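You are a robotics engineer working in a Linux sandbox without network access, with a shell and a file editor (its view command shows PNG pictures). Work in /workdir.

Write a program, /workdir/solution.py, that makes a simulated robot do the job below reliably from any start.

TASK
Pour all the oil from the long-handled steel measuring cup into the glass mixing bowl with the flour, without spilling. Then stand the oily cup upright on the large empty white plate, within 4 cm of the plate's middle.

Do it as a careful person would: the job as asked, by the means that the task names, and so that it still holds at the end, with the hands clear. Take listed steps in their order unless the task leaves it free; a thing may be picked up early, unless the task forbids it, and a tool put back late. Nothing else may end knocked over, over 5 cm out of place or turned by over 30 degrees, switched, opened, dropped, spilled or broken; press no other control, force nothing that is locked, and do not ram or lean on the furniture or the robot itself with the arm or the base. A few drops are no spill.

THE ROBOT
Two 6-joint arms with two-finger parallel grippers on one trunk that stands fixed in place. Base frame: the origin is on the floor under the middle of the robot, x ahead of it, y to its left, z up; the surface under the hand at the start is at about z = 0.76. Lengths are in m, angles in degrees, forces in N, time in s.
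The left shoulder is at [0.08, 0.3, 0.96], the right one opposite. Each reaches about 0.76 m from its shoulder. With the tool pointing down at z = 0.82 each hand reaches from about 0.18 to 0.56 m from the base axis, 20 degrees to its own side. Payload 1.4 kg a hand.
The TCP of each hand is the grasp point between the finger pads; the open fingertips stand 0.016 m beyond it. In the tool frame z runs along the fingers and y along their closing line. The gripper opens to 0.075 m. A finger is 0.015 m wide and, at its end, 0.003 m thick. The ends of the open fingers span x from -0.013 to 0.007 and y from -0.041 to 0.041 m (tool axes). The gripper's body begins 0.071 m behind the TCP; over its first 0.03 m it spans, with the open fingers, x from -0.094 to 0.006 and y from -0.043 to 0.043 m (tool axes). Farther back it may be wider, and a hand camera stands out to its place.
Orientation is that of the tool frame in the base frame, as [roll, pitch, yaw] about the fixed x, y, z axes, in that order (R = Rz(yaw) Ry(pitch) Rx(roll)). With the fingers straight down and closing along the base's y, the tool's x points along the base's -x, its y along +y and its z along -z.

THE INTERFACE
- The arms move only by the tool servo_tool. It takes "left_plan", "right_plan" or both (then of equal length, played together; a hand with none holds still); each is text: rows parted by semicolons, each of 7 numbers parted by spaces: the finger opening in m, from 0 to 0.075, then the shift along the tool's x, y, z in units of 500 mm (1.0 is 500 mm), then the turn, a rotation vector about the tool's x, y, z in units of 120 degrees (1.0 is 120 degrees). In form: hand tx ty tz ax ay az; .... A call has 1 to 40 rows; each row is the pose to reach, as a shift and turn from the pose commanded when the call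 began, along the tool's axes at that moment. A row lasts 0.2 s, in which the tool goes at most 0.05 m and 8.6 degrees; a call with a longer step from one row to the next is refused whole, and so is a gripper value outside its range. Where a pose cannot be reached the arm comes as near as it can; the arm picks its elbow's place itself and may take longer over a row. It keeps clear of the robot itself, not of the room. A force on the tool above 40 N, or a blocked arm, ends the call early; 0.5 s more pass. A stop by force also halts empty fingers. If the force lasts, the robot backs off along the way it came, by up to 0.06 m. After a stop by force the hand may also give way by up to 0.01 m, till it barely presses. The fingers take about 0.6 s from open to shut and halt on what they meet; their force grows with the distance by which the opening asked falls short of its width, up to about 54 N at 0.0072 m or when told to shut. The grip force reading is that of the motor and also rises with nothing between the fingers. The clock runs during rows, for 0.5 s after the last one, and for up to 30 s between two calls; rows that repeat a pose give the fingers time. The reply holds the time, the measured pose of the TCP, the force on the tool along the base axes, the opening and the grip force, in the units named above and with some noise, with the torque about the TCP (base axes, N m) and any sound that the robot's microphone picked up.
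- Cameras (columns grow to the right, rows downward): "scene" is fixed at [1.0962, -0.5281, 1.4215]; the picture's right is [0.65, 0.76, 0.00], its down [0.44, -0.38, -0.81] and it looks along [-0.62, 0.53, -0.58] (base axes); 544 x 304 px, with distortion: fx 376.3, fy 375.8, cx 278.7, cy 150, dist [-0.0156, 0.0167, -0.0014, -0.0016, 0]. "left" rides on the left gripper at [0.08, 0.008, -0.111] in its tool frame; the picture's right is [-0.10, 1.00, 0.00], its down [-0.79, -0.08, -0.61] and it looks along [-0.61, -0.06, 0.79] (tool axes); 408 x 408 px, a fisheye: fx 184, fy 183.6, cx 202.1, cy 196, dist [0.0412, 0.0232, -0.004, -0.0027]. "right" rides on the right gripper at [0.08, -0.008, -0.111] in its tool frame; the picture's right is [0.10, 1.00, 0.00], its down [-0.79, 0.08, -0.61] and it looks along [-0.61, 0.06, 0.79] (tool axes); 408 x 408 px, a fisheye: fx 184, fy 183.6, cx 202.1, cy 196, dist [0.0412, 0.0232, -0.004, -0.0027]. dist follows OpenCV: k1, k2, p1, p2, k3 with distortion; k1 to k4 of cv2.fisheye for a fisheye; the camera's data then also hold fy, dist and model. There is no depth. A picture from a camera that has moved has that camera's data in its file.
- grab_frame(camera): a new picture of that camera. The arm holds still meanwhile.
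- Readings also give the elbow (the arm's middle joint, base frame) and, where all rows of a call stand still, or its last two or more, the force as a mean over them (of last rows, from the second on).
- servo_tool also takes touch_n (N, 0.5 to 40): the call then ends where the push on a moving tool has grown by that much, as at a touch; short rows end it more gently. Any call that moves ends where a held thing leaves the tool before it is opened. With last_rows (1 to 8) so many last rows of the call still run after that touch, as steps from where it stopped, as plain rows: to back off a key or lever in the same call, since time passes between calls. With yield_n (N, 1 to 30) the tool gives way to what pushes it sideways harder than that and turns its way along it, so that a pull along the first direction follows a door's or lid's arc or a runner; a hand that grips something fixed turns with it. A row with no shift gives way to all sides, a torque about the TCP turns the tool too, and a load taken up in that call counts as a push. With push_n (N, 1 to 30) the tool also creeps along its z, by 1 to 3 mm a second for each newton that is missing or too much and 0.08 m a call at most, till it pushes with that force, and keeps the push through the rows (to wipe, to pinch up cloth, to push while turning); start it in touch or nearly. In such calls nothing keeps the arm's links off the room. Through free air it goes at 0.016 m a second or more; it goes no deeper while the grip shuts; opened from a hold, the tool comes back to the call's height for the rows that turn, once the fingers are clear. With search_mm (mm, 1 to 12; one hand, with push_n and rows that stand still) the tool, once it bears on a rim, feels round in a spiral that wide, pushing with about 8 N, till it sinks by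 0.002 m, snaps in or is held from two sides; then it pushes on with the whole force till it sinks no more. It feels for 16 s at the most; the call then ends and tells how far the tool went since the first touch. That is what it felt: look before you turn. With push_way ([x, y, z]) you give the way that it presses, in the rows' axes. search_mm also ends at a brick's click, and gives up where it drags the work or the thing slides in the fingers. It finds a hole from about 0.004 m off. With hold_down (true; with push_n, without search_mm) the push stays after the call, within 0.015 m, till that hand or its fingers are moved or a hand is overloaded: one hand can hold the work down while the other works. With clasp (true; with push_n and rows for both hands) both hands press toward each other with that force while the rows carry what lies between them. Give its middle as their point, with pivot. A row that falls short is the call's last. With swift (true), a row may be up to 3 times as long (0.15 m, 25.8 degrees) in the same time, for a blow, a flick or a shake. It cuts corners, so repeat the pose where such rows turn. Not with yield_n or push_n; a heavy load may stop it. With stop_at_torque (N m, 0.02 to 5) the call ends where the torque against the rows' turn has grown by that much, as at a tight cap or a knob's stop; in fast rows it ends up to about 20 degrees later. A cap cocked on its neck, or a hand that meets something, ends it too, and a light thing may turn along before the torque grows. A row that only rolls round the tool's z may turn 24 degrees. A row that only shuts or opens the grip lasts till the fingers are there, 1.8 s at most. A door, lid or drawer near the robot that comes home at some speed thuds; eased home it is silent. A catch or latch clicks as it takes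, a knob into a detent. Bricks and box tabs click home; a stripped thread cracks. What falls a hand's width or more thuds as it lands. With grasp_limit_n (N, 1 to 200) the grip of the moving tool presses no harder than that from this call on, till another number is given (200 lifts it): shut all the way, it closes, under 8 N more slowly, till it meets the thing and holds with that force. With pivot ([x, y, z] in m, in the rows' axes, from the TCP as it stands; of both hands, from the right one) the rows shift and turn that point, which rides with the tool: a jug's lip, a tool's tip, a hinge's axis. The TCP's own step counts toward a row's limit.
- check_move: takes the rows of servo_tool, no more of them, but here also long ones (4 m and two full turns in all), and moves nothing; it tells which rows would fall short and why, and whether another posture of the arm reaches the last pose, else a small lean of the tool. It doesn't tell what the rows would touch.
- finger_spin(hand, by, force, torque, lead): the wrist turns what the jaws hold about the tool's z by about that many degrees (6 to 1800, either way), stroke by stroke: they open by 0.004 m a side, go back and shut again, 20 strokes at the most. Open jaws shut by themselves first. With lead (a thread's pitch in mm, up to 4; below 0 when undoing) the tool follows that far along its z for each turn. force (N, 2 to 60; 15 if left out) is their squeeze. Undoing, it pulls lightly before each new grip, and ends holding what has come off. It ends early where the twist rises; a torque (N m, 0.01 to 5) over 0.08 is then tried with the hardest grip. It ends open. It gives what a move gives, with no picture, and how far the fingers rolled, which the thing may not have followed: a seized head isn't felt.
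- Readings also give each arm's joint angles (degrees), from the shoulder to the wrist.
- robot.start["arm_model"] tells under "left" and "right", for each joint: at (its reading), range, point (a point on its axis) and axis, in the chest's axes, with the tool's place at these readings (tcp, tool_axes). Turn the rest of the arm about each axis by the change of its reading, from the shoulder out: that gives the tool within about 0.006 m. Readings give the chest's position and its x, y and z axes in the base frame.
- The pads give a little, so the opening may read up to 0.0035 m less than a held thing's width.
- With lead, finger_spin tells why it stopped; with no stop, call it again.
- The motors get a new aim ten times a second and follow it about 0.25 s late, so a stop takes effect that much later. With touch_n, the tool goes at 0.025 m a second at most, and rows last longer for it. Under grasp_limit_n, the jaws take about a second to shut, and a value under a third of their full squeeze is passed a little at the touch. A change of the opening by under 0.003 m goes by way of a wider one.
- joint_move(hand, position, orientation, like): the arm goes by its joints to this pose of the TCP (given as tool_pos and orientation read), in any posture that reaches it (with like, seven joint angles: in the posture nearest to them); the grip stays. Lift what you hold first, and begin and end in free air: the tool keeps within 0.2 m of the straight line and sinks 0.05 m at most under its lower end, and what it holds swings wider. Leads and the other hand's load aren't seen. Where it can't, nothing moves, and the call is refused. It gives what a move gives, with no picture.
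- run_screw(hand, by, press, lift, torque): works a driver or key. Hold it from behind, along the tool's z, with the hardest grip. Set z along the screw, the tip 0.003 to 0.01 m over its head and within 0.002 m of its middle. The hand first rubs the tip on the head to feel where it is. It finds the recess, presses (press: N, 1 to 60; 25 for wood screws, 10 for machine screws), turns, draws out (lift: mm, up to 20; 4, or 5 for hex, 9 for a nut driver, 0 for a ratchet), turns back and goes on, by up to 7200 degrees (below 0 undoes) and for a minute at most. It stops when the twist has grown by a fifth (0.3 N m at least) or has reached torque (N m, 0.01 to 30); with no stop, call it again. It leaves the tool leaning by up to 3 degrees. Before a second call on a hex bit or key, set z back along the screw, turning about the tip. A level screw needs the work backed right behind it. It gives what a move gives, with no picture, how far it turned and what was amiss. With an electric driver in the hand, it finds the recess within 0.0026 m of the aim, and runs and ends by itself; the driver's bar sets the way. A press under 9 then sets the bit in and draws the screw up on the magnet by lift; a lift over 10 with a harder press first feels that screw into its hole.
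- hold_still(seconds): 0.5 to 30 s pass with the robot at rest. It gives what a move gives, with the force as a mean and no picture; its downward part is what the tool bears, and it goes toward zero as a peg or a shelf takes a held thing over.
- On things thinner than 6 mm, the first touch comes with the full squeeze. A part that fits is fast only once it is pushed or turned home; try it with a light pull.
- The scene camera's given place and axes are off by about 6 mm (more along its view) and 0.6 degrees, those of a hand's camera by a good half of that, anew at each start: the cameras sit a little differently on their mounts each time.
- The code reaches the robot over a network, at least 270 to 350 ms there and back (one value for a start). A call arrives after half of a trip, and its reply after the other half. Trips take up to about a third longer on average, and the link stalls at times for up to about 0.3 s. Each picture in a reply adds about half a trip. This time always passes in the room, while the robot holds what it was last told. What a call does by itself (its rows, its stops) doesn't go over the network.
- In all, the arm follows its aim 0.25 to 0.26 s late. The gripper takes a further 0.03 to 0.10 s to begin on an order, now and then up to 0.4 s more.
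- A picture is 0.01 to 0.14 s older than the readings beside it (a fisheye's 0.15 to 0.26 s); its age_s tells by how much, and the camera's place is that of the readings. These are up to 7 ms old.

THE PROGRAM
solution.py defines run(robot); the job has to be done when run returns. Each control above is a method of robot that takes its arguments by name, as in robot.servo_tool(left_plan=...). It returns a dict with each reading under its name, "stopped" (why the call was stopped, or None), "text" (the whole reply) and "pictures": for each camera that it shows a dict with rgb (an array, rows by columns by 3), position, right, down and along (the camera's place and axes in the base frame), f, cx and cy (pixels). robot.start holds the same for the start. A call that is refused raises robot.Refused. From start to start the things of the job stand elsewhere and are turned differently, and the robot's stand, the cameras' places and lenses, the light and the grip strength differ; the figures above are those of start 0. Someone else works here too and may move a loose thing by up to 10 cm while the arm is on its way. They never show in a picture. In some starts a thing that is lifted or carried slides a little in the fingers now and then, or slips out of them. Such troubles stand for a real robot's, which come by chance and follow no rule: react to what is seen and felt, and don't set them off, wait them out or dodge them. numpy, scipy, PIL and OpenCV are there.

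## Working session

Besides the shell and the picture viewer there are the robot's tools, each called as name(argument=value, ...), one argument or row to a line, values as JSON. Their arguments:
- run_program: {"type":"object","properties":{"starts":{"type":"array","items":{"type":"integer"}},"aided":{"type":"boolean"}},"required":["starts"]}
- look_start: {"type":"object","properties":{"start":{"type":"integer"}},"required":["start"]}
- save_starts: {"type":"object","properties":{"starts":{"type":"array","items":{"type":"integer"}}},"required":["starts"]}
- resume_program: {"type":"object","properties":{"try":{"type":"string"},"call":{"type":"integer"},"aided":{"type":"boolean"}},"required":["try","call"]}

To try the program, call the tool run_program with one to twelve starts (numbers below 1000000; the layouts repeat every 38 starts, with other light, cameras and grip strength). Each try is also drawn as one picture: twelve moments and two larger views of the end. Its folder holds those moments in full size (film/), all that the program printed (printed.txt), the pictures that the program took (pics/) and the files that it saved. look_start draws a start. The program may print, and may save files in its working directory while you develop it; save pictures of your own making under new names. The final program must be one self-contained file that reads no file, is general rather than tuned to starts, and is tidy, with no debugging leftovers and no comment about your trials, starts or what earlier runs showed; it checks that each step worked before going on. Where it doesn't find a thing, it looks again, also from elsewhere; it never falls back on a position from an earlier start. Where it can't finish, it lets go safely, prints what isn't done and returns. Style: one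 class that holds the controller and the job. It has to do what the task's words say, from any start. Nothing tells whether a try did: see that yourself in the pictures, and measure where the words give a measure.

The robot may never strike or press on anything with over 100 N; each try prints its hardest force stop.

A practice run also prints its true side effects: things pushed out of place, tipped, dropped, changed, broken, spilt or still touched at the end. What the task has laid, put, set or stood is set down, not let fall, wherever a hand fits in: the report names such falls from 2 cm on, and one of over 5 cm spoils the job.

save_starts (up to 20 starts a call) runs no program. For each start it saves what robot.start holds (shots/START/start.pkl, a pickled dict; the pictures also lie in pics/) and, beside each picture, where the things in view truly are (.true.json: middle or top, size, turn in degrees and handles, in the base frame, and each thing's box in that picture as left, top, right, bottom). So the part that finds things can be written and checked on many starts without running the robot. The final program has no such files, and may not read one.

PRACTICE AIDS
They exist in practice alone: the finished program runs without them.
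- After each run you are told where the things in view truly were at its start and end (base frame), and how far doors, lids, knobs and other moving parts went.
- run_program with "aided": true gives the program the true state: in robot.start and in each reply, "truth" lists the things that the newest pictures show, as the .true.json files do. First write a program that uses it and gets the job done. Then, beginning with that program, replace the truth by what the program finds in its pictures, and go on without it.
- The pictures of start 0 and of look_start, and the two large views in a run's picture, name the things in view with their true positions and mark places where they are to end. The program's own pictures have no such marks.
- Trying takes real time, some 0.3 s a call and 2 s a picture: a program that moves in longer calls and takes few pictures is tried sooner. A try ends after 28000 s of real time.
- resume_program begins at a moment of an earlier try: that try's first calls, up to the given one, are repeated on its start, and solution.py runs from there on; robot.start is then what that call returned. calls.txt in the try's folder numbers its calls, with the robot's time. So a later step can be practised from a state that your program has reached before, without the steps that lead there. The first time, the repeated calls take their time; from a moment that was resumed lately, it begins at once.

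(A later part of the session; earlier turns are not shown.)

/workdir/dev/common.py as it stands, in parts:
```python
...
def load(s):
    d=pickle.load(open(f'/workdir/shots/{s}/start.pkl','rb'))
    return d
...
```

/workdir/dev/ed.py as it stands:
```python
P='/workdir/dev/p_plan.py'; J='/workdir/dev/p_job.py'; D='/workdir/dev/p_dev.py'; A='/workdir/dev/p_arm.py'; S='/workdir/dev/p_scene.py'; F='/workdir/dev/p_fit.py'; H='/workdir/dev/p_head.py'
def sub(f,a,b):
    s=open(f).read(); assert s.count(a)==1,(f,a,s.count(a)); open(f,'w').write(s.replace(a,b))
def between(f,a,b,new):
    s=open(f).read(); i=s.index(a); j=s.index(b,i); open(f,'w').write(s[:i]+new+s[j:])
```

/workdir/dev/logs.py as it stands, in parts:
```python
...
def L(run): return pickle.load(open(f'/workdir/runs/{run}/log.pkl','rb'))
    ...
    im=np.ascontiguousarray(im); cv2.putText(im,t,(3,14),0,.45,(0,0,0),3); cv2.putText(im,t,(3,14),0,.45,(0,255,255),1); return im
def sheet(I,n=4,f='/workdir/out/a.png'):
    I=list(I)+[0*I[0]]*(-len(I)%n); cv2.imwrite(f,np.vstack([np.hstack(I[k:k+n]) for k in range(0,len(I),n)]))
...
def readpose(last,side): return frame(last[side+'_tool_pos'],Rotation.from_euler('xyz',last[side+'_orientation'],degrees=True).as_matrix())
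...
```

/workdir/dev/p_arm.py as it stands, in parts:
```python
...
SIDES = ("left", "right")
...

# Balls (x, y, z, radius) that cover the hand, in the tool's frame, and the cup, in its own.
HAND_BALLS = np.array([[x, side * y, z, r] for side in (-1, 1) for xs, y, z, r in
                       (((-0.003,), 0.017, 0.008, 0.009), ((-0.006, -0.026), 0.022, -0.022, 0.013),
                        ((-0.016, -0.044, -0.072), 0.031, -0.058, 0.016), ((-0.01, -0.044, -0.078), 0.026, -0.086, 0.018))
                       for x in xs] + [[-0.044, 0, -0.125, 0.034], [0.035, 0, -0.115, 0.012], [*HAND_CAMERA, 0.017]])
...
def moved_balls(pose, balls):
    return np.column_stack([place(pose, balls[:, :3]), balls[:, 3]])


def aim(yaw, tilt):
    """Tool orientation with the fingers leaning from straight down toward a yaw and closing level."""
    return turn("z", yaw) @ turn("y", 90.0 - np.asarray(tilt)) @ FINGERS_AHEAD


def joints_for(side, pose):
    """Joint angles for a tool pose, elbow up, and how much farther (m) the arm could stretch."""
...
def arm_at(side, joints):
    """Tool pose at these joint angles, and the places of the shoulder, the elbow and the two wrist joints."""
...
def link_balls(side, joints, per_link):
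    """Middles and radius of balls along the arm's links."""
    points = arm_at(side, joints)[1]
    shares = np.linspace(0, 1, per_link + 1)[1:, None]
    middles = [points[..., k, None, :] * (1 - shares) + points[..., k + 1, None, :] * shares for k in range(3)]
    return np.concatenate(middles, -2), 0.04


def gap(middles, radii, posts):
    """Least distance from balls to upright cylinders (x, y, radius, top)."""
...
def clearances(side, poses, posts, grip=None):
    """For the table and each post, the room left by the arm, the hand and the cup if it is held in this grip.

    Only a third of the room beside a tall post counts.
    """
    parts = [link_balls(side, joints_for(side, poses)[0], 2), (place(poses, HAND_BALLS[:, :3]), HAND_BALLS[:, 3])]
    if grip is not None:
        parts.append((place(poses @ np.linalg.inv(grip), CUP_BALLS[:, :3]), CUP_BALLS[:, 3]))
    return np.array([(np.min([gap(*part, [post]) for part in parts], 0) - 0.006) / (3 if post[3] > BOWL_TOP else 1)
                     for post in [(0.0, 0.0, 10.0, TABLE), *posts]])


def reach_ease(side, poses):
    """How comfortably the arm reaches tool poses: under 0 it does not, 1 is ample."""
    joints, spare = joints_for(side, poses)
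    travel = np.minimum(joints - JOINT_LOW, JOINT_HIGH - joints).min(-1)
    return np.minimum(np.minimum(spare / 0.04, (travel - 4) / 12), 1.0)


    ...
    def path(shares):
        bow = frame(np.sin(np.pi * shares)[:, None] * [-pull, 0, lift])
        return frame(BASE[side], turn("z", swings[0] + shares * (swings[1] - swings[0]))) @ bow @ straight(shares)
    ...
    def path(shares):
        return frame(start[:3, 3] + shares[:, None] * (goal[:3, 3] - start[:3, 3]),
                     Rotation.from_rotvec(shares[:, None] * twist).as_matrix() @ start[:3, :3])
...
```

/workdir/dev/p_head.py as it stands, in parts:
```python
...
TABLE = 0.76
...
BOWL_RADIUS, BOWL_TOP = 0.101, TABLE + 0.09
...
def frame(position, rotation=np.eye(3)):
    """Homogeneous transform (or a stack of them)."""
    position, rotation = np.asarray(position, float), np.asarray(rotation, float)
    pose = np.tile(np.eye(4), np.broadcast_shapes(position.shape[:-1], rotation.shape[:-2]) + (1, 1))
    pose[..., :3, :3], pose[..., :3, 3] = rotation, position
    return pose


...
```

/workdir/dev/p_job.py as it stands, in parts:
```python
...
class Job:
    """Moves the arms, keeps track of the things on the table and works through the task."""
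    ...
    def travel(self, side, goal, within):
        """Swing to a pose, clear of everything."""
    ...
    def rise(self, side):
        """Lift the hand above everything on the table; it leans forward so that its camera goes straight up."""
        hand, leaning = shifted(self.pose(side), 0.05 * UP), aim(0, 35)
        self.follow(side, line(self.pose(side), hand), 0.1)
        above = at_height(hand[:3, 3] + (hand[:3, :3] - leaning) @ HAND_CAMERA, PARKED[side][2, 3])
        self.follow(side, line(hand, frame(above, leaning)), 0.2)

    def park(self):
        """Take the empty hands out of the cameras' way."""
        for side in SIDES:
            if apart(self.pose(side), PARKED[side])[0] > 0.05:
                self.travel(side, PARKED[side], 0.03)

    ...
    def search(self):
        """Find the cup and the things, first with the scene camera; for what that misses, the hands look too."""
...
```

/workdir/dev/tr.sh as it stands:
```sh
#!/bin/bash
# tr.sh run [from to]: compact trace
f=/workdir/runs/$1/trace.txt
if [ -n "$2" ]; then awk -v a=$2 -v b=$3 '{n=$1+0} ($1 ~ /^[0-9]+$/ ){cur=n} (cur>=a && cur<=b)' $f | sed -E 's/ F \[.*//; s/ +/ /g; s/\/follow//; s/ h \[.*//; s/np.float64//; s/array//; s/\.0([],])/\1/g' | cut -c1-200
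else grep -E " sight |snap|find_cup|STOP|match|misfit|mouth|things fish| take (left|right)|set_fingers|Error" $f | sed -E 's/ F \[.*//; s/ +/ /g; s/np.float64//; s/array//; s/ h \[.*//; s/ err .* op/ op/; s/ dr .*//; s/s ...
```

View /workdir/runs/020_start1/film.png

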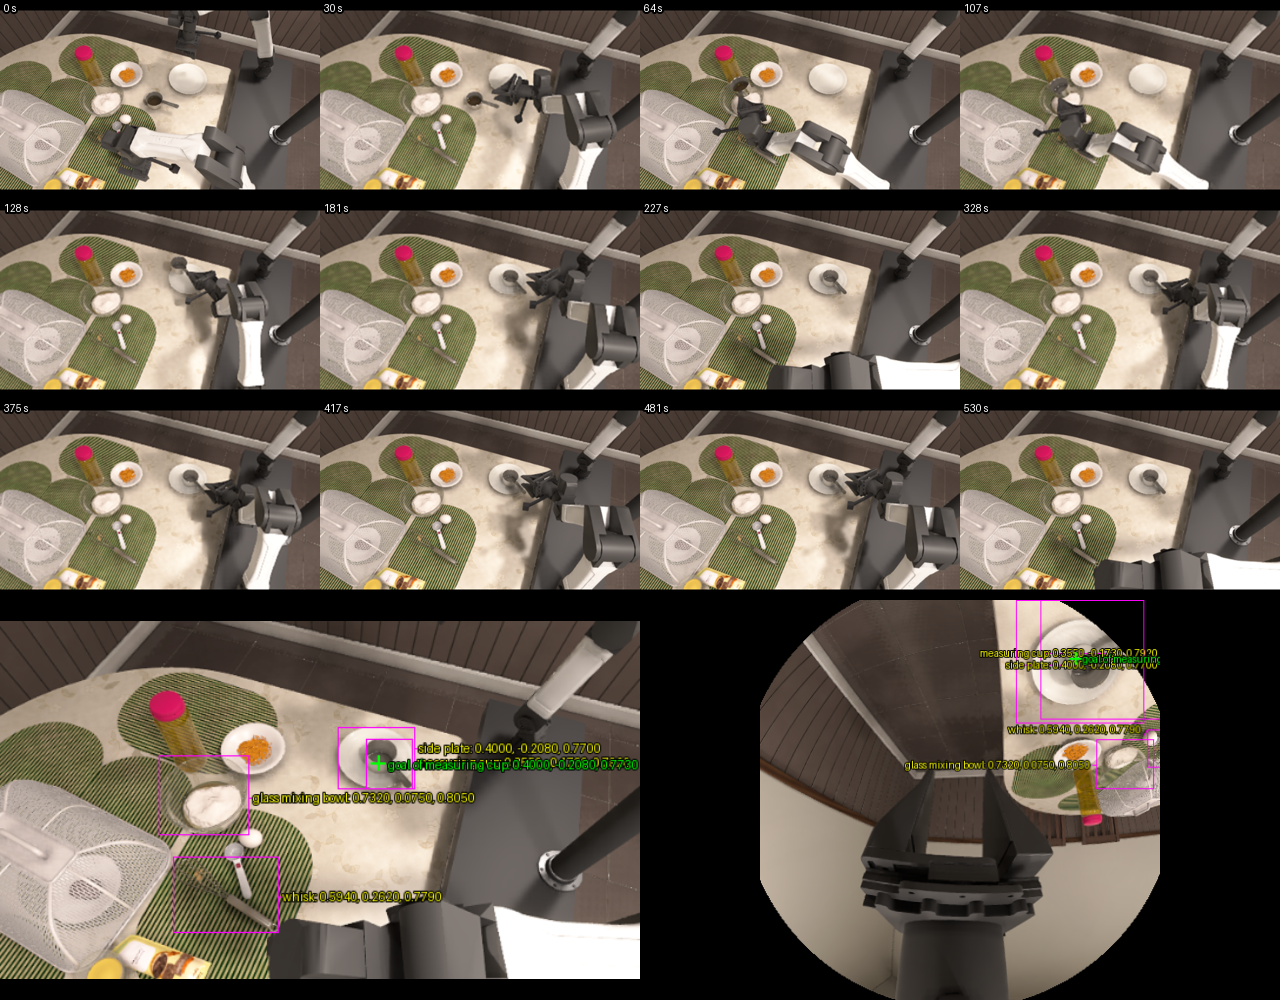

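```bash
cd /workdir && dev/tr.sh 020_start1 50 119 | grep -v match | cut -c1-170; python3 - <<'E'
import sys; sys.path.insert(0,'dev')
from logs import *
for e in L('020_start1')[1:125]:
    x=[x for x in e['out']['text'].split('\n') if not x.startswith(('left','right','chest','time'))] if e['call']=='servo_tool' else 0
    if x: print(e['n'],x, e['out']['left_joint angles'],e['out']['left_elbow'])
E
```

```text
 50 t116 set_on_plate/travel l 28 pos [ 386.7 -154. 884.6] err [40.9 15.7 7.6] [-1.6 0.6 -2.4] op 1.6/55 low 885.3 dr [ 0.4 -1.1 -2.3]
 51 t117 set_on_plate/travel/settle l 7 pos [ 386.6 -154.2 884.6] err [40.8 15.5 7.6] [-1.6 0.6 -2.5] op 1.6/55 low 885.3 dr [ 0.4 -1.1 -2.3]
 52 t118 set_on_plate/travel/settle l 7 pos [ 386.6 -154.2 884.6] err [40.8 15.5 7.6] [-1.6 0.6 -2.5] op 1.6/55 low 885.3 dr [ 0.4 -1.1 -2.3]
 53 t119 set_on_plate/travel/settle l 7 pos [ 386.6 -154.2 884.6] err [40.8 15.5 7.6] [-1.6 0.6 -2.5] op 1.6/55 low 885.3 dr [ 0.4 -1.1 -2.3]
 54 t120 set_on_plate/travel/settle l 7 pos [ 386.6 -154.3 884.6] err [40.8 15.4 7.6] [-1.6 0.6 -2.5] op 1.6/55 low 885.3 dr [ 0.4 -1.1 -2.3]
 56 t120 set_on_plate snap believed [ 417. -179.8 859.9] 141 tilt 2 TRUE [ 420. -180. 857.] yaw 142.0 tilt 3
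 57 t120 set_on_plate/has_stayed survey {'plate': [400, -214], 'bowl': [726, 75], 'dish': [710, -118], 'bottle': [858, -40]} missing {'plate'} TRUE [ 420. -180. 857.] yaw
 58 t120 set_on_plate/has_stayed things fish {'plate': [411, -229], 'dish': [720, -131]}
 58 t120 set_on_plate/check_oil mouth (([ 3.1, -1.3, 0. ]), 'oil 0.00')
 58 t120 set_on_plate/check_grip mouth (([ 3.1, -1.3, 0. ]), 'oil 0.00')
 59 t126 set_on_plate/set_down/travel l 4 pos [ 386.6 -154.5 884.7] err [41.9 17.4 22.7] [-1.6 0.6 -2.5] op 1.6/55 low 885.4 dr [ 0.4 -1.1 -2.3]
 60 t127 set_on_plate/set_down/travel/settle l 8 pos [ 386.6 -154.5 884.7] err [41.9 17.4 22.7] [-1.6 0.6 -2.5] op 1.6/54 low 885.4 dr [ 0.4 -1.1 -2.3]
 61 t128 set_on_plate/set_down/travel/settle l 8 pos [ 386.6 -154.5 884.7] err [41.9 17.4 22.7] [-1.6 0.6 -2.5] op 1.6/55 low 885.4 dr [ 0.4 -1.1 -2.3]
 62 t129 set_on_plate/set_down/travel/settle l 8 pos [ 386.6 -154.9 884.6] err [41.9 17. 22.6] [-1.6 0.6 -2.5] op 1.6/55 low 885.4 dr [ 0.4 -1.1 -2.3]
 63 t130 set_on_plate/set_down/travel/settle l 8 pos [ 386.6 -154.9 884.6] err [41.9 17. 22.6] [-1.6 0.6 -2.5] op 1.6/56 low 885.4 dr [ 0.4 -1.1 -2.3]
 65 t130 set_on_plate/set_down snap believed [ 420.2 -181.7 860. ] 141 tilt 2 TRUE [ 420. -180. 857.] yaw 142.0 tilt 3
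 66 t136 set_on_plate/set_down/lower/go l 19 pos [ 359.4 -186.1 866.3] err [-0. -1.6 -5.4] [-0.3 0.1 0.4] op 1.6/55 low 837.9 dr [-0.4 -0.6 -1.9]
 67 t137 set_on_plate/set_down/lower/go/settle l 3 pos [ 361.1 -185.1 872.9] err [ 1.6 -0.6 1.3] [-0.1 -0.1 -0. ] op 1.6/56 low 844.5 dr [-0.4 -0.4 -2. ]
 68 t139 set_on_plate/set_down/lower l 3 pos [ 359.6 -187.5 870.9] err [-0.7 -1.6 2.7] [-0.3 -0.1 -0. ] op 1.6/55 low 842.7 dr [-0.3 -0.3 -2.1]
 69 t140 set_on_plate/set_down/lower l 3 pos [ 360.6 -184.8 865.9] err [ 0.3 1. -0.4] [ 0.1 0.1 -0. ] op 1.6/55 low 837.0 dr [-0.2 -0.4 -2.1]
 70 t142 set_on_plate/set_down/lower l 3 pos [ 359.4 -185.5 860.9] err [-0.9 0.4 0.3] [ 0.1 -0.2 -0.2] op 1.6/55 low 832.3 dr [-0.1 -0.7 -1.9]
 71 t143 set_on_plate/set_down/lower l 3 pos [ 361.4 -183.8 855.2] err [ 1.1 2.1 -0.8] [0.3 0.1 0.4] op 1.6/55 low 826.0 dr [-0.1 -0.7 -2.2]
 72 t144 set_on_plate/set_down/lower l 3 pos [ 358.9 -186.6 849.3] err [-1.4 -0.8 -0.4] [ 0. 0. -0.1] op 1.6/56 low 820.6 dr [-0.1 -0.7 -2.2]
 73 t146 set_on_plate/set_down/lower l 3 pos [ 361. -186. 848.5] err [ 0.7 -0.2 4.3] [-0.5 -0. -0.1] op 1.6/55 low 820.5 dr [ 0.3 -0.9 -2.1]
 74 t147 set_on_plate/set_down/lower l 3 pos [ 359.5 -187.5 847.5] err [-0.8 -1.7 3.4] [-0.8 -0.4 0.1] op 1.6/55 low 820.2 dr [ 0.3 -0.8 -1.7]
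 76 t147 set_on_plate/set_down snap believed [ 388.3 -207.9 812.7] 143 tilt 14 TRUE [ 388. -204. 811.] yaw 145.0 tilt 15
 77 t150 set_on_plate/set_down/release/let_go/set_fingers l 12 pos [ 353.8 -177.2 830.7] err [6.5 1.7 9.5] [ 1.5 -0.2 0.5] op 26.7/0 dr [0. 0. 0.]
 78 t151 set_on_plate/set_down/release/let_go/settle l 3 pos [ 353.8 -177.1 830.5] err [6.5 1.8 9.3] [ 1.4 -0.1 0.5] op 39.5/0 dr [0. 0. 0.]
 79 t152 set_on_plate/set_down/release/let_go/settle l 3 pos [ 353.8 -177.1 830.5] err [6.5 1.8 9.3] [ 1.4 -0.1 0.5] op 39.5/0 dr [0. 0. 0.]
 80 t153 set_on_plate/set_down/release/let_go/settle l 3 pos [ 353.7 -177. 830.4] err [6.4 1.9 9.2] [ 1.4 -0.1 0.5] op 39.5/0 dr [0. 0. 0.]
 81 t154 set_on_plate/set_down/release/let_go/settle l 3 pos [ 353.7 -177. 830.3] err [6.4 1.9 9.1] [ 1.5 -0. 0.5] op 39.5/0 dr [0. 0. 0.]
 82 t156 set_on_plate/set_down/release/let_go/withdraw/go l 13 pos [ 332.9 -160. 835.8] err [ 40.1 -26.7 5.5] [-0.7 -0.6 0.5] op 39.5/0 dr [0. 0. 0.]
 83 t158 set_on_plate/set_down/release/let_go/withdraw/go/settle l 8 pos [ 332.2 -159.5 836. ] err [ 39.4 -26.2 5.7] [-0.6 -0.7 0.5] op 39.5/0 dr [0. 0. 0.]
 84 t158 set_on_plate/set_down/release/let_go/withdraw/go/settle l 7 pos [ 332.1 -159.5 836. ] err [ 39.3 -26.2 5.7] [-0.6 -0.7 0.5] op 39.5/1 dr [0. 0. 0.]
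 85 t160 set_on_plate/set_down/release/let_go/withdraw/go/settle l 7 pos [ 332. -159.5 836.1] err [ 39.2 -26.2 5.8] [-0.6 -0.7 0.5] op 39.5/0 dr [0. 0. 0.]
 86 t161 set_on_plate/set_down/release/let_go/withdraw/go/settle l 7 pos [ 332. -159.5 836.1] err [ 39.2 -26.2 5.8] [-0.6 -0.7 0.5] op 39.5/0 dr [0. 0. 0.]
 87 t164 set_on_plate/set_down/release/let_go/withdraw/go l 10 pos [ 317.2 -143.2 919. ] err [-4.4 -1.1 -7.1] [ 1.2 0.4 -0.4] op 39.5/0 dr [-0.4 0. -0.5]
 88 t171 search/park/travel l 33 pos [ 330.9 418.1 1087.1] err [ 0.9 -1.9 7.1] [ 1.2 -0.7 -0.2] op 39.5/0 dr [-0.1 0.7 -0.7]
 89 t171 search survey {'plate': [400, -214], 'bowl': [726, 75], 'dish': [710, -118], 'bottle': [858, -40]} missing set() TRUE [ 353. -171. 792.] yaw 142.0 tilt 0
 89 t171 search find_cup (([ 386.8, -203.6, 818. ]), (142.5))
 89 t171 check_oil mouth (([0., 0., 0.]), 'oil 0.00')
 89 t171 take take left L0 az -38 tilt 90
 90 t180 take/travel l 32 pos [290.7 -94.4 971.4] err [ 1.5 3.3 -7.6] [ 1.4 0.7 -0.4] op 39.5/0 dr [-0.1 0.2 -1.3]
 91 t180 take survey {'plate': [402, -214], 'bowl': [726, 75], 'dish': [710, -118], 'bottle': [858, -40]} missing set() TRUE [ 353. -171. 792.] yaw 142.0 tilt 0
 91 t180 take find_cup (([ 386.5, -203.1, 818. ]), (142.5))
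 92 t183 take/sight_cup/go l 3 pos [290.6 -97. 976.3] err [ 1.4 0.7 -2.8] [0.4 0. 0.1] op 39.5/0 dr [-0.3 0.1 -1.2]
 misfit 0.20
 94 t187 take/sight_cup/go l 5 pos [ 297.3 -116.1 945.6] err [-0.6 -1. 1.6] [-0.3 -0.3 -0.2] op 39.5/0 dr [-0.3 0.1 -0.8]
 misfit 0.26
 96 t190 take/sight_cup/go l 5 pos [ 308.4 -129.1 908. ] err [ 0.6 2.3 -1. ] [ 0.1 0. -0. ] op 39.5/0 dr [-0.2 -0.3 -0.6]
 misfit 0.34
 97 t190 take sight True cup [ 383.7 -199. 818. ] 142.0 offsets [ 0.1 0.9 0.3 0.1 0. -0.7] shift [-17.4 12.8 0. ] TRUE [ 353. -171. 792.] yaw 142.0 tilt 0
 98 t194 take/go l 12 pos [ 283.5 -114.8 877.7] err [ 25.1 -14.9 28.7] [0.1 0.2 0. ] op 39.5/0 dr [-0.2 -0.3 -0.6]
 99 t195 take/go/settle l 7 pos [ 283.6 -114.8 877.7] err [ 25.2 -14.9 28.7] [0.1 0.2 0. ] op 39.5/0 dr [-0.2 -0.3 -0.6]
100 t196 take/go/settle l 7 pos [ 283.5 -114.7 877.6] err [ 25.1 -14.8 28.6] [0.1 0.2 0. ] op 39.5/0 dr [-0.2 -0.3 -0.6]
101 t197 take/go/settle l 7 pos [ 283.5 -114.7 877.6] err [ 25.1 -14.8 28.6] [0.1 0.2 0. ] op 39.5/0 dr [-0.2 -0.3 -0.6]
102 t198 take/go/settle l 7 pos [ 283.4 -114.6 877.5] err [ 25. -14.8 28.5] [0.1 0.2 0. ] op 39.5/0 dr [-0.2 -0.3 -0.6]
103 t199 take/go l 11 pos [ 283.4 -114.6 877.4] err [ 24. -12.7 58.4] [0.2 0.2 0. ] op 39.5/0 dr [-0.2 -0.3 -0.6]
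104 t200 take/go/settle l 10 pos [ 283.3 -114.5 877.4] err [ 23.9 -12.6 58.4] [0.2 0.2 0. ] op 39.5/0 dr [-0.2 -0.3 -0.6]
105 t202 take/go/settle l 10 pos [ 283.3 -114.5 877.3] err [ 23.9 -12.6 58.3] [0.2 0.2 0. ] op 39.5/0 dr [-0.2 -0.3 -0.6]
106 t203 take/go/settle l 10 pos [ 283.2 -114.5 877.2] err [ 23.8 -12.6 58.2] [0.2 0.2 0. ] op 39.5/0 dr [-0.2 -0.3 -0.6]
107 t204 take/go/settle l 10 pos [ 283.3 -114.2 877. ] err [ 23.9 -12.3 58. ] [0.2 0.2 0. ] op 39.5/0 dr [-0.2 -0.3 -0.6]
108 t207 take/go l 16 pos [ 302.9 -130.4 845.4] err [-15.6 17.6 26.3] [ 0.3 -0.1 0.3] op 39.5/0 dr [-0.2 -0.3 -0.6]
109 t208 take/go/settle l 6 pos [ 303.3 -131.6 845.3] err [-15.2 16.5 26.3] [ 0.3 -0.1 0.3] op 39.5/0 dr [-0.2 -0.3 -0.6]
110 t209 take/go/settle l 6 pos [ 303.4 -131.6 845.4] err [-15.1 16.5 26.4] [ 0.3 -0.1 0.3] op 39.5/0 dr [-0.2 -0.3 -0.6]
111 t210 take/go/settle l 6 pos [ 303.4 -131.7 845.4] err [-15.1 16.4 26.4] [ 0.3 -0.1 0.3] op 39.5/0 dr [-0.2 -0.3 -0.6]
112 t211 take/go/settle l 6 pos [ 303.5 -131.7 845.4] err [-15. 16.4 26.4] [ 0.3 -0.1 0.3] op 39.5/0 dr [-0.2 -0.3 -0.6]
113 t212 take/withdraw/go l 13 pos [ 303.5 -131.7 845.4] err [ 59.4 -45.7 0. ] [0. 0. 0.] op 39.5/0 dr [-0.2 -0.3 -0.6]
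114 t213 take/withdraw/go/settle l 11 pos [ 303.6 -131.7 845.5] err [ 59.5 -45.7 0.1] [-0.1 -0. 0. ] op 39.5/0 dr [-0.2 -0.3 -0.6]
115 t214 take/withdraw/go/settle l 11 pos [ 303.6 -131.7 845.5] err [ 59.5 -45.7 0.1] [-0.1 -0. 0. ] op 39.5/0 dr [-0.2 -0.3 -0.6]
116 t215 take/withdraw/go/settle l 11 pos [ 303.7 -131.7 845.5] err [ 59.6 -45.7 0.1] [-0.1 -0. 0. ] op 39.5/0 dr [-0.2 -0.3 -0.6]
117 t216 take/withdraw/go/settle l 11 pos [ 303.7 -131.7 845.5] err [ 59.6 -45.7 0.1] [-0.1 -0. 0. ] op 39.5/0 dr [-0.2 -0.3 -0.6]
118 t219 take/withdraw/go l 10 pos [ 296.1 -117.4 927.8] err [ 2.4 -3.4 -7.8] [ 0.5 0.2 -0.7] op 39.5/0 dr [-1.3 0. -0.1]
119 t227 search/park/travel l 33 pos [ 334.6 412.2 1092.1] err [ 4.6 -7.8 12.1] [ 3. -0.9 -0.4] op 39.5/0 dr [-0.9 1.2 -0.3]
```

```bash
cd /workdir && python3 - <<'E'
import sys,re; sys.path.insert(0,'dev')
from logs import *
l=L('020_start1')
print([e for e in l if e['n']==50][0]['out']['text'][-700:])
for f in sorted(glob.glob('/workdir/runs/0[12]*/log.pkl')):
    run=f.split('/')[-2]
    try: l=L(run)
    except: continue
    seen=None
    for e in l[1:]:
        if e['call']=='servo_tool' and 'out of reach' in e['out']['text']:
            s=[k for k in e['kw'] if k.endswith('_plan')][0][:-5]
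            t=re.search(r'out of reach.*',e['out']['text']).group(0)
            P=readpose(e['out'],s); j=joints_for(s,P)[0]; pts=arm_at(s,j)[1]
            key=tuple((P[:3,3]*200).round())
            if key!=seen and 'body' in t: print(run,e['n'],s,'j',j,'el',pts[1]*1e3,'w1',pts[2]*1e3,'w2',pts[3]*1e3,'tcp',P[:3,3]*1e3)
            seen=key
E
```

```text
 angles: [66.3, 53.7, 0.0, 113.4, -77.7, 117.2, -88.8]
left_elbow: [0.1536, 0.0895, 1.1183]
left hand out of reach, approached as far as the arm can: row 22 (row 22: the arm would meet the robot's body; short by 0.006 m and 0.0 degrees)
right_tool_pos: [0.3289, -0.4187, 1.0816]
right_orientation: [-179.7, 30.0, 160.3]
right_wrist_force: [0.0, 0.3, -0.4]
right_torque: [-0.02, -0.04, 0.01]
right_opening: 0.0401
right_grasp_force: 0.2
right_joint angles: [-24.4, -9.4, 0.0, 92.0, 67.4, 87.9, -4.1]
right_elbow: [0.0359, -0.2898, 1.2186]
left joints allow a turn about the tool's z of: [0.0, -200.0]
chest position: [-0.0, 0.0001, 0.96]
chest axes: [[1.0, 0.0, 0.0], [0.0, 1.0, 0.0], [0.0, 0.0, 1.0]]
017_start1 54 left j [-62.1  51.4  32.8 -84.    5.2  90.5] el [ 165.8   99.9 1124.6] w1 [205.1  25.3 887. ] w2 [239.7 -40.1 886.7] tcp [ 367.4 -155.4  886.5]
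017_start1 257 right j [ 53.7  43.   58.4 -87.7 -67.8 -87.7] el [ 178.5 -138.9 1153.1] w1 [ 184.8 -130.4  901.1] w2 [227.4 -72.4 883.7] tcp [ 377.3 -156.6  876.7]
018_start1 17 left j [-69.8  43.   34.4 -41.5  63.2  58. ] el [ 128.9  112.3 1153.2] w1 [167.5   7.2 927.2] w2 [188.1 -49.1 883.9] tcp [350.2 -11.  840.6]
020_start1 17 left j [-69.8  43.1  35.  -44.   63.3  58.2] el [ 129.   112.  1152.8] w1 [166.7   9.4 925.6] w2 [187.9 -48.2 884.1] tcp [350.4 -11.1 841.7]
020_start1 50 left j [-66.3  53.7  23.4 -77.8  27.2  88.8] el [ 153.6   86.8 1116.1] w1 [199.  -16.8 890.7] w2 [228.8 -84.6 891.6] tcp [ 385.6 -155.3  892.2]
020_start1 77 left j [-71.9  53.5  16.7 -51.   34.5  80.3] el [ 132.    79.2 1117. ] w1 [175.2 -53.4 906.9] w2 [ 196.9 -119.9  882.6] tcp [ 352.6 -178.3  838.7]
020_start1 80 left j [-71.9  53.5  16.8 -51.1  34.5  80.2] el [ 132.    79.2 1117. ] w1 [175.2 -53.1 906.7] w2 [ 196.8 -119.6  882.4] tcp [ 352.5 -178.1  838.4]
020_start1 82 left j [-74.1  50.5  23.4 -55.1  37.   79.6] el [ 121.5   84.8 1127.8] w1 [155.9 -35.9 909. ] w2 [ 175.1 -103.2  885.2] tcp [ 331.7 -160.9  843.3]
020_start1 98 left j [-78.8  35.5  40.9 -57.8  39.   77.9] el [  93.6  130.2 1175.1] w1 [116.2  16.3 951.2] w2 [129.8 -52.5 927.6] tcp [ 283.6 -117.7  886.4]
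020_start1 107 left j [-78.8  35.5  41.  -57.8  39.1  77.9] el [  93.6  130.1 1175. ] w1 [116.   16.7 950.8] w2 [129.7 -52.1 927.1] tcp [ 283.4 -117.2  885.7]
020_start1 108 left j [-76.5  44.7  34.7 -61.4  37.2  79.1] el [ 108.1   99.9 1147.6] w1 [132.4  -1.2 917.8] w2 [148.9 -69.7 895. ] tcp [ 303.2 -133.9  854.4]
020_start1 129 left j [-78.5  35.6  41.7 -59.8  38.1  78.2] el [  94.6  129.8 1174.6] w1 [116.9  19.6 948.9] w2 [131.  -49.6 926.6] tcp [ 284.  -117.2  886.6]
020_start1 139 left j [-76.   45.3  34.2 -62.2  36.1  78.8] el [ 110.1   98.5 1145.7] w1 [135.2  -2.  915.7] w2 [152.2 -70.6 893.8] tcp [ 305.6 -137.1  853.2]
020_start1 161 left j [-78.4  35.2  42.  -59.4  38.   78.3] el [  94.5  131.5 1175.9] w1 [117.1  20.7 950.4] w2 [131.3 -48.3 927.8] tcp [ 284.3 -115.7  887.5]
020_start1 162 left j [-78.5  35.1  42.1 -59.3  38.2  78.3] el [  94.1  131.5 1175.9] w1 [116.5  21.2 950.2] w2 [130.5 -47.8 927.4] tcp [ 283.5 -115.1  886.9]
020_start1 171 left j [-76.2  44.7  35.1 -61.9  36.2  78.8] el [ 109.   100.4 1147.8] w1 [133.4   0.7 917.4] w2 [150.2 -67.7 894.8] tcp [ 303.4 -134.1  853.4]
020_start1 194 left j [-78.2  35.6  42.7 -61.   38.   77.6] el [  95.5  129.8 1174.5] w1 [117.6  23.7 946.8] w2 [132.  -45.4 924.7] tcp [ 285.1 -112.7  884.5]
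020_start1 196 left j [-78.2  35.7  42.7 -61.   38.   77.7] el [  95.5  129.6 1174.4] w1 [117.6  23.9 946.5] w2 [132.  -45.3 924.5] tcp [ 285.2 -112.5  884.3]
020_start1 204 left j [-76.1  44.8  35.3 -62.9  36.   78.8] el [ 109.5   99.9 1147.2] w1 [133.7   1.9 916.1] w2 [150.7 -66.7 894.2] tcp [ 303.8 -133.7  853.6]
020_start1 227 left j [-78.4  35.4  42.4 -60.2  37.8  78.3] el [  94.8  130.7 1175.2] w1 [117.   22.4 948.5] w2 [131.2 -46.7 926.2] tcp [ 284.  -114.8  886. ]
020_start1 237 left j [-76.1  45.3  34.7 -63.1  35.7  79.5] el [ 109.9   98.4 1145.7] w1 [134.2  -0.1 914.8] w2 [151.2 -68.8 893.2] tcp [ 304.2 -136.8  853.5]
020_start1 261 left j [-78.2  35.2  43.2 -60.8  37.3  78.5] el [  95.3  131.6 1175.8] w1 [117.4  25.7 948. ] w2 [131.9 -43.3 925.6] tcp [ 284.3 -112.1  885.2]
020_start1 272 left j [-76.2  44.8  35.5 -62.6  35.8  78.9] el [ 109.    99.9 1147.4] w1 [132.9   2.2 916.1] w2 [149.7 -66.3 893.8] tcp [ 302.4 -133.9  852.5]
020_start1 274 left j [-76.1  44.8  35.3 -62.6  35.7  78.9] el [ 109.5  100.  1147.3] w1 [133.8   1.9 916.2] w2 [150.8 -66.6 893.9] tcp [ 303.6 -133.9  852.6]
```

```bash
cd /workdir/dev && cat p_head.py p_scene.py p_fit.py p_arm.py p_plan.py p_job.py > ../solution.py && cat >> ../solution.py <<'E'

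import pickle
def run(robot):
    job = Job(robot); rnd = np.random.default_rng(0); out = []
    for side in SIDES: job.rise(side)
    job.park()
    for side, sg in (("left", 1), ("right", -1)):
        job.travel(side, frame([0.5, 0.1 * sg, 1.05], aim(-25 * sg, 70)), 0.02)
        C = arm_at(side, job.command[side])[0]
        n = 0
        while n < (700 if side == "left" else 200):
            j = np.array([sg * rnd.uniform(-88, 20), rnd.uniform(0, 80), rnd.uniform(-10, 85), 0, rnd.uniform(-75, 75), rnd.choice([-90, 0, 90]) + rnd.uniform(-15, 15)])
            j[3] = rnd.uniform(-3, 45) - j[1] - j[2]
            P, pts = arm_at(side, j)
            if abs(j[3]) > 86 or not (0.08 < pts[2, 0] < 0.27 and 0.85 < pts[2, 2] < 1.0 and P[2, 3] > 0.79): continue
            D = np.linalg.inv(C) @ P
            row = " ".join(f"{x:.5f}" for x in [0.04, *(D[:3, 3] / 0.5), *(Rotation.from_matrix(D[:3, :3]).as_rotvec(degrees=True) / 120)])
            try: t = robot.check_move(**{side + "_plan": row})["text"]
            except robot.Refused as e: t = "REFUSED " + str(e)
            out.append((side, j, C, t)); n += 1
            if n < 6: print(j.round(), t[:400])
        job.park()
    pickle.dump(out, open("probe.pkl", "wb"))
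E
```

```text
(no output)
```

run_program(
  starts=[1],
  aided=true,
)

```text
start 1: the program ran to its end; ended at 302 s after 910 calls; force stops 0; side effects: none; picture: runs/021_start1/film.png
truly, at the start (base frame, m): measuring cup middle [0.469, -0.012, 0.786], turned 179.0 degrees; glass mixing bowl middle [0.733, 0.075, 0.805], turned -90.0 degrees; side plate middle [0.4, -0.208, 0.77], turned -106.0 degrees; whisk middle [0.594, 0.262, 0.779], turned -11.0 degrees; mug middle [0.32, 0.482, 0.804], turned -90.0 degrees; striped place mat middle [0.595, 0.263, 0.761], turned -90.0 degrees; measuring spoon middle [0.596, 0.197, 0.771], turned 131.0 degrees; egg middle [0.605, 0.121, 0.783], turned -86.0 degrees; baking powder packet middle [0.668, 0.428, 0.771], turned -89.0 degrees; plate middle [0.709, -0.117, 0.776], turned -90.0 degrees; tub lid middle [0.737, 0.488, 0.816], turned -90.0 degrees; margarine tub middle [0.737, 0.488, 0.788], turned -90.0 degrees; cereal bowl middle [0.32, 0.7, 0.794], turned -90.0 degrees
truly, at the end (base frame, m): measuring cup middle [0.469, -0.012, 0.786], turned 179.0 degrees; glass mixing bowl middle [0.733, 0.075, 0.805], turned -90.0 degrees; side plate middle [0.4, -0.208, 0.77], turned -106.0 degrees; mug middle [0.32, 0.482, 0.804], turned -90.0 degrees; whisk middle [0.594, 0.262, 0.779], turned -11.0 degrees; cereal bowl middle [0.32, 0.7, 0.794], turned -90.0 degrees; striped place mat middle [0.595, 0.263, 0.761], turned -90.0 degrees
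[ -9.  43.  79. -84.  47.  75.] every row is in reach
[-84.  58.   7. -48.  54. -96.] left hand would fall short: row 1 (row 1: the arm would meet the robot's body; short by 0.134 m and 21.0 degrees; no clear posture reaches the last pose from here)
[-63.  50.  -2. -39.  50.   9.] every row is in reach
[ 14.  37.  62. -82.  -0.   9.] every row is in reach
[-59.  43.  32. -49.  65.  97.] every row is in reach
[ 36.  41.  61. -76.  55.  12.] every row is in reach
[ 47.  35.  60. -65.  34.  79.] every row is in reach
[ 68.  59.   8. -52.  24. -12.] every row is in reach
[ 65.  35.  30. -54. -67. -15.] every row is in reach
[ 43.  18.  54. -73.  51.  96.] every row is in reach
```

```bash
cd /workdir/dev && cat > t_trunk.py <<'E'
from logs import *
import re
out=pickle.load(open('/workdir/runs/021_start1/probe.pkl','rb'))
im=np.full((900,1500,3),255,np.uint8)
from collections import Counter
print(Counter((s,re.sub(r'[\d.]+','#',t)[:150]) for s,j,C,t in out))
for s,j,C,t in out:
    P,pts=arm_at(s,j); bad='body' in t; m=1 if s=='left' else -1
    col=(0,0,255) if bad else (0,160,0) if 'every' in t else (255,0,0)
    w=pts[2]
    cv2.circle(im,(int(50+w[0]*2000),int(450-m*w[1]*1100)),3,col,-1 if s=='left' else 1)
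    cv2.circle(im,(int(700+np.hypot(*w[:2])*2000),int(850-(w[2]-.84)*4800)),3,col,-1 if s=='left' else 1)
cv2.imwrite('/workdir/out/a.png',im)
E
python3 t_trunk.py
```

```text
Counter({('left', 'every row is in reach'): 473, ('left', "left hand would fall short: row # (row #: the arm would meet the robot's body; short by # m and # degrees; no clear posture reaches the last pose from"): 193, ('right', 'every row is in reach'): 134, ('right', "right hand would fall short: row # (row #: the arm would meet the robot's body; short by # m and # degrees; no clear posture reaches the last pose fro"): 56, ('left', 'left hand would fall short: row # (row #: joint # at its end (# is at the shoulder); short by # m and # degrees; no clear posture reaches the last pos'): 15, ('left', 'left hand would fall short: row # (row #: joint # at its end (# is at the shoulder); short by # m and # degrees; another posture of the arm reaches th'): 13, ('left', 'left hand would fall short: row # (row #: the arm would meet the other arm; short by # m and # degrees; no clear posture reaches the last pose from he'): 5, ('right', 'right hand would fall short: row # (row #: joint # at its end (# is at the shoulder); short by # m and # degrees; no clear posture reaches the last po'): 4, ('right', 'right hand would fall short: row # (row #: joint # at its end (# is at the shoulder); short by # m and # degrees; another posture of the arm reaches t'): 4, ('right', 'right hand would fall short: row # (row #: the arm would meet the other arm; short by # m and # degrees; no clear posture reaches the last pose from h'): 2, ('left', 'left hand would fall short: row # (row #: joint #, # at its end (# is at the shoulder); short by # m and # degrees; another posture of the arm reaches'): 1})
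```

View /workdir/out/a.png

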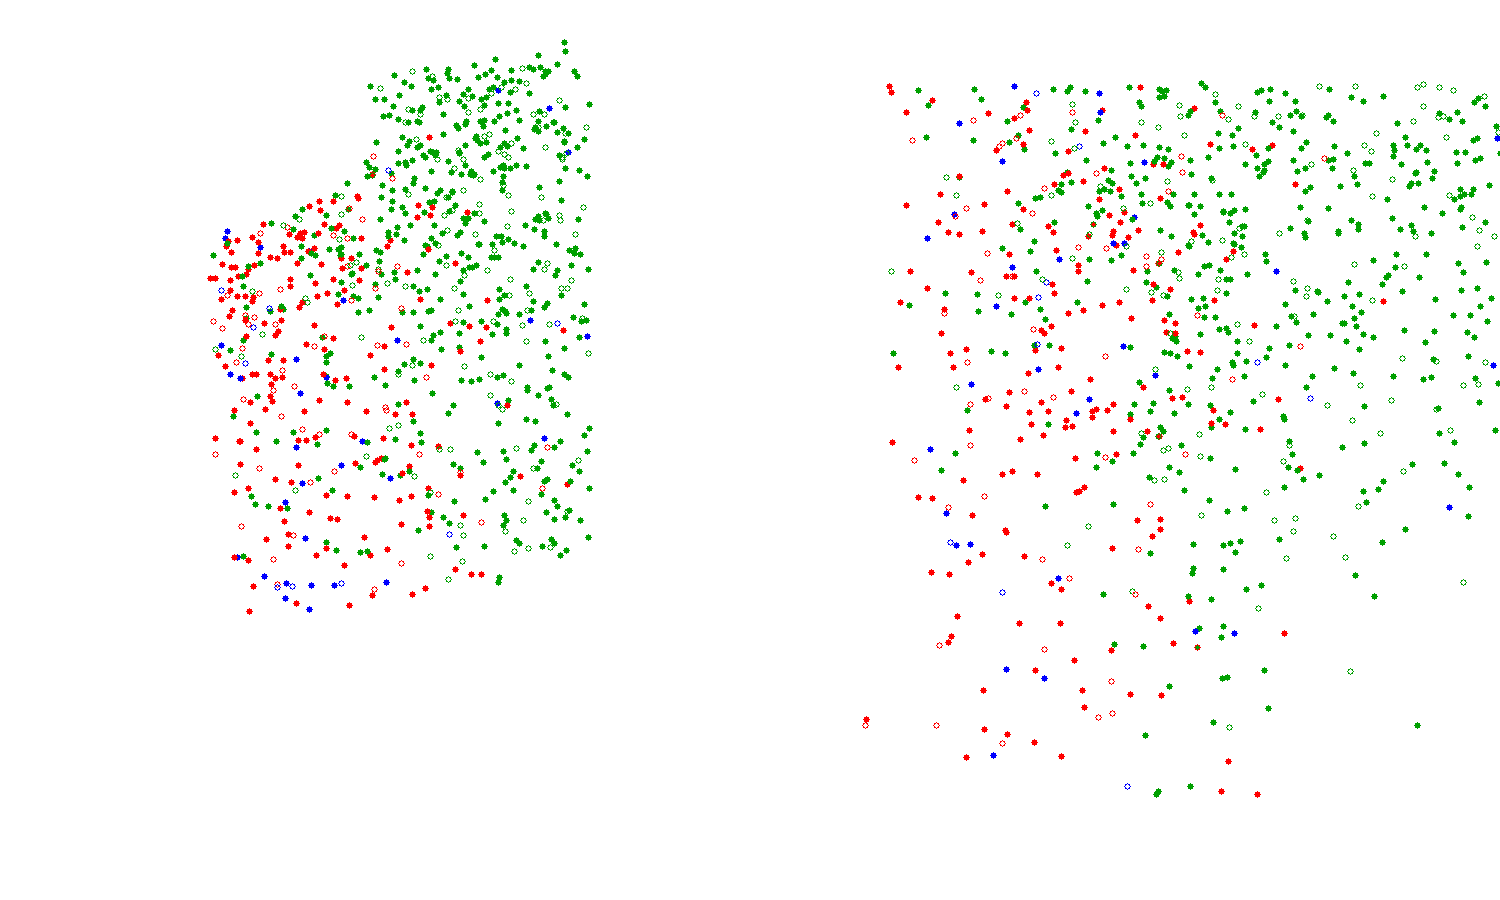

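```bash
cd /workdir/dev && cat > t_trunk.py <<'E'
from logs import *
out=pickle.load(open('/workdir/runs/021_start1/probe.pkl','rb'))
out=[o for o in out if 'body' in o[3] or 'every' in o[3]]
y=np.array(['body' in o[3] for o in out])
B=[]
for s,j,C,t in out:
    P,pts=arm_at(s,j); m,r=link_balls(s,j,4)
    B.append(np.vstack([np.c_[m[4:],np.full(8,r)],moved_balls(P,HAND_BALLS),[[*P[:3,3],0]]]))
B=np.array(B)
def d(p,k):
    a,b,c=p[:3]; q=np.stack([B[...,0]-a,np.abs(B[...,1])-c,B[...,2]-b],-1)
    dd=np.linalg.norm(np.maximum(q,0),axis=-1)+np.minimum(q.max(-1),0)-B[...,3]
    dd[:,:8]-=p[3]
    return dd.min(1) if k else dd
def loss(p): return np.mean(np.logaddexp(0,np.where(y,1,-1)*d(p,1)/.003))
for p0 in ([.15,.85,.4,0],[.2,.8,.5,0],[.1,1.0,.3,0],[.1,.9,.2,0.02]):
    r=optimize.minimize(loss,p0,method='Nelder-Mead',options=dict(maxiter=1500)); D=d(r.x,1)
    print(np.round(r.x*1e3),r.fun,'wrong',((D<0)!=y).sum(),'bad max',np.sort(D[y])[-8:]*1e3,'good min',np.sort(D[~y])[:8]*1e3)
    
E
python3 t_trunk.py
```

```text
[162. 862. 432.  -1.] 0.07250067065920211 wrong 22 bad max [ 2.4  2.5  2.7  5.1  6.  14.5 19.4 20.4] good min [-13.5 -10.2  -8.7  -5.2  -2.1  -1.9  -1.8  -1.3]
[162. 861. 509.   1.] 0.07427250118241632 wrong 22 bad max [ 2.4  2.7  3.3  3.8  6.3 15.6 20.2 21.5] good min [-13.2 -11.3  -7.6  -5.   -2.2  -1.9  -1.4  -1. ]
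[162. 862. 275.  -0.] 0.07287881979995675 wrong 22 bad max [ 2.4  2.7  3.2  4.1  6.2 15.  20.5 20.8] good min [-13.4 -11.   -8.2  -5.   -1.9  -1.8  -1.5  -1.4]
[162. 862. 340.  -1.] 0.07249733901857026 wrong 22 bad max [ 2.4  2.5  2.7  5.1  6.  14.5 19.4 20.4] good min [-13.5 -10.2  -8.7  -5.2  -2.1  -1.9  -1.8  -1.3]
```

```bash
cd /workdir/dev && python3 - <<'E'
from ed import *
sub(A,'''    """For the table and each post, the room left by the arm, the hand and the cup if it is held in this grip.
''','''    """For the ground and each post, the room left by the arm, the hand and the cup if it is held in this grip.
''')
between(A,'    return np.array([(np.min([gap(*part','def reach_ease','''    rooms = [np.min([gap(*part, group) for part in parts], 0) - 0.006 for group in [GROUND] + [[post] for post in posts]]
    return np.array(rooms[:1] + [room / (3 if post[3] > BOWL_TOP else 1) for room, post in zip(rooms[1:], posts)])


''')
sub(A,'''# Balls (x, y, z, radius) that cover''','''# The table and the robot's own pedestal, as very wide posts (x, y, radius, top).
GROUND = [(0.0, 0.0, 10.0, TABLE), (0.166 - 10.0, 0.0, 10.0, 0.866)]

# Balls (x, y, z, radius) that cover''')
E
cat t_plan.py; time python3 t_plan.py 2>&1 | tail -45
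```

```text
import time,sys,types
exec(''.join(open(f).read() for f in ('p_head.py','p_scene.py','p_fit.py','p_arm.py','p_plan.py','p_job.py')))
from common import *
np.set_printoptions(precision=1,suppress=True,linewidth=200)
rng=np.random.default_rng(int(os.environ.get('SEED',0))); NOISE=float(os.environ.get('NOISE',0))
def gname(g): return ('R' if roll_of(g)<0 else 'L')+'%.0f'%abs(wrap(bearing(g[:3,2])-180)) if roll_of(g) else 'rim%.0f'%np.degrees(np.arccos(-g[2,2]))
for s in [int(a) for a in sys.argv[1:]] or range(38):
    t0=time.time()
    c=named(s,'measuring cup'); C=np.array(c['centre'])-.0435*heading(c['yaw'])
    g=lambda n:np.array(named(s,n)['centre'][:2]) if named(s,n) else np.array([.86,-.045])
    j=Job(types.SimpleNamespace(start=load(s))); j.cup=standing(C,c['yaw']); j.things=dict(bowl=g('glass mixing bowl'),plate=g('side plate'),dish=g('plate'),bottle=g('oil bottle'))
    p=load(s)['pictures']['scene']; p=dict(p,colours=balanced(p),hidden=np.zeros(p['rgb'].shape[:2],np.uint8)); j.scene=masked(p,moved_balls(j.cup,CUP_COVER))
    out=f'{s}'
    for it in range(4):
        posts=j.posts(); side,grip=j.choose_grip(); tool=j.cup@grip; pr=j.prospects()
        out+=f" | {side[0]} {gname(grip)} az {bearing(tool[:3,2]):.0f} t{pick_ease(side,j.cup,grip,posts):.2f}"
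        d=NOISE*rng.normal(size=2)*.006; j.things={k:v+d+NOISE*rng.normal(size=2)*.002 for k,v in j.things.items()}; posts=j.posts()
        if roll_of(grip):
            po,st=best_pour(side,grip,j.things['bowl'],posts)[0],best_stand(side,grip,j.things['plate'],posts)[0]
            out+=f' p{po:.2f} s{st:.2f}'
            if po>-.1: break
        T=best_shift(side,[(1.0,grip)],*j.resting_places(j.cup),posts)[2]
        if T is None: out+=' NONE'; break
        out+=f" by {(T[:2,3]-j.cup[:2,3])*100} yaw {bearing(j.cup[:3,0]):.0f}>{bearing(T[:3,0]):.0f} put {pick_ease(side,T,grip,posts,.07):.2f}"
        j.cup=standing(T[:2,3]+NOISE*rng.normal(size=2)*.005,bearing(T[:3,0])+NOISE*rng.normal()*4)
    print(out,f'{time.time()-t0:.0f}s',flush=True)
0 | l rim58 az -43 t0.13 by [-16.1   2.7] yaw 16>70 put 0.66 | l rim34 az -97 t1.00 by [-2.5  2.5] yaw 70>120 put 1.00 | r R90 az 30 t0.68 p0.70 s0.72 14s
1 | l rim50 az -25 t1.00 by [-1.2 -1.2] yaw 179>110 put 0.74 | l R0 az -70 t0.81 p0.80 s1.00 9s
2 | l R0 az -48 t0.81 p0.80 s0.97 2s
3 | l R0 az -45 t0.81 p0.80 s1.00 2s
4 | l R0 az -45 t0.81 p0.80 s0.98 2s
5 | r rim62 az -5 t0.15 by [-11.6  -0.7] yaw 57>140 put 0.15 | l L20 az -60 t0.64 p0.71 s1.00 8s
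6 | l R0 az -34 t0.81 p0.74 s1.00 1s
7 | l L0 az -45 t0.54 p0.73 s1.00 2s
8 | l R0 az -45 t0.81 p0.80 s1.00 1s
9 | l L0 az -45 t0.54 p0.73 s1.00 1s
10 | l R0 az -42 t0.36 p0.80 s0.93 1s
11 | l R115 az -22 t0.81 p0.57 s1.00 1s
12 | l R115 az -31 t0.19 p0.57 s1.00 1s
13 | l R0 az -59 t0.81 p0.80 s1.00 1s
14 | l R20 az -25 t0.81 p0.86 s1.00 2s
15 | l L0 az -50 t0.81 p0.73 s1.00 2s
16 | l R0 az -45 t0.81 p0.80 s1.00 2s
17 | l R0 az -45 t0.73 p0.80 s1.00 1s
18 | l rim56 az -26 t0.28 by [-3.6 -3.4] yaw 44>50 put 0.75 | l rim50 az -49 t0.28 by [-2.5 -7.5] yaw 50>60 put 0.15 | l R115 az -5 t0.25 p0.50 s0.87 12s
19 | l R0 az -45 t0.81 p0.80 s1.00 2s
20 | l R0 az -49 t0.77 p0.80 s0.97 1s
21 | l R0 az -45 t0.81 p0.80 s1.00 1s
22 | l R0 az -45 t0.78 p0.80 s1.00 2s
23 | l rim56 az -62 t0.50 by [-3.9 -7.7] yaw 44>60 put 0.75 | l R115 az -5 t0.81 p0.57 s1.00 9s
24 | l R0 az -45 t0.81 p0.80 s0.80 2s
25 | l L0 az -54 t0.81 p0.80 s0.80 2s
26 | l R0 az -45 t0.81 p0.80 s1.00 1s
27 | l L0 az -45 t0.54 p0.73 s1.00 1s
28 | l R115 az -19 t0.81 p0.50 s1.00 1s
29 | l R0 az -48 t0.81 p0.80 s1.00 1s
30 | l R0 az -48 t0.81 p0.80 s1.00 1s
31 | l R0 az -45 t0.81 p0.74 s1.00 1s
32 | l R115 az -28 t0.81 p0.57 s1.00 2s
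33 | r rim42 az -29 t0.76 by [-5.7  5.7] yaw 33>120 put 0.91 | r R90 az 30 t0.75 p0.77 s1.00 8s
34 | l rim50 az -77 t0.57 by [-3.  11.7] yaw -33>80 put 0.51 | l R40 az -60 t0.72 p0.79 s1.00 17s
35 | l rim50 az -64 t0.70 by [-15.4   6.6] yaw 37>120 put 1.00 | l R0 az -60 t0.81 p0.80 s1.00 9s
36 | l R40 az -20 t0.81 p0.80 s1.00 2s
37 | l rim58 az 3 t0.32 by [-4.1 -0.5] yaw -145>170 put 0.66 | l R0 az -10 t0.81 p0.80 s1.00 10s
real	2m21.717s
user	2m21.401s
sys	0m0.488s
```

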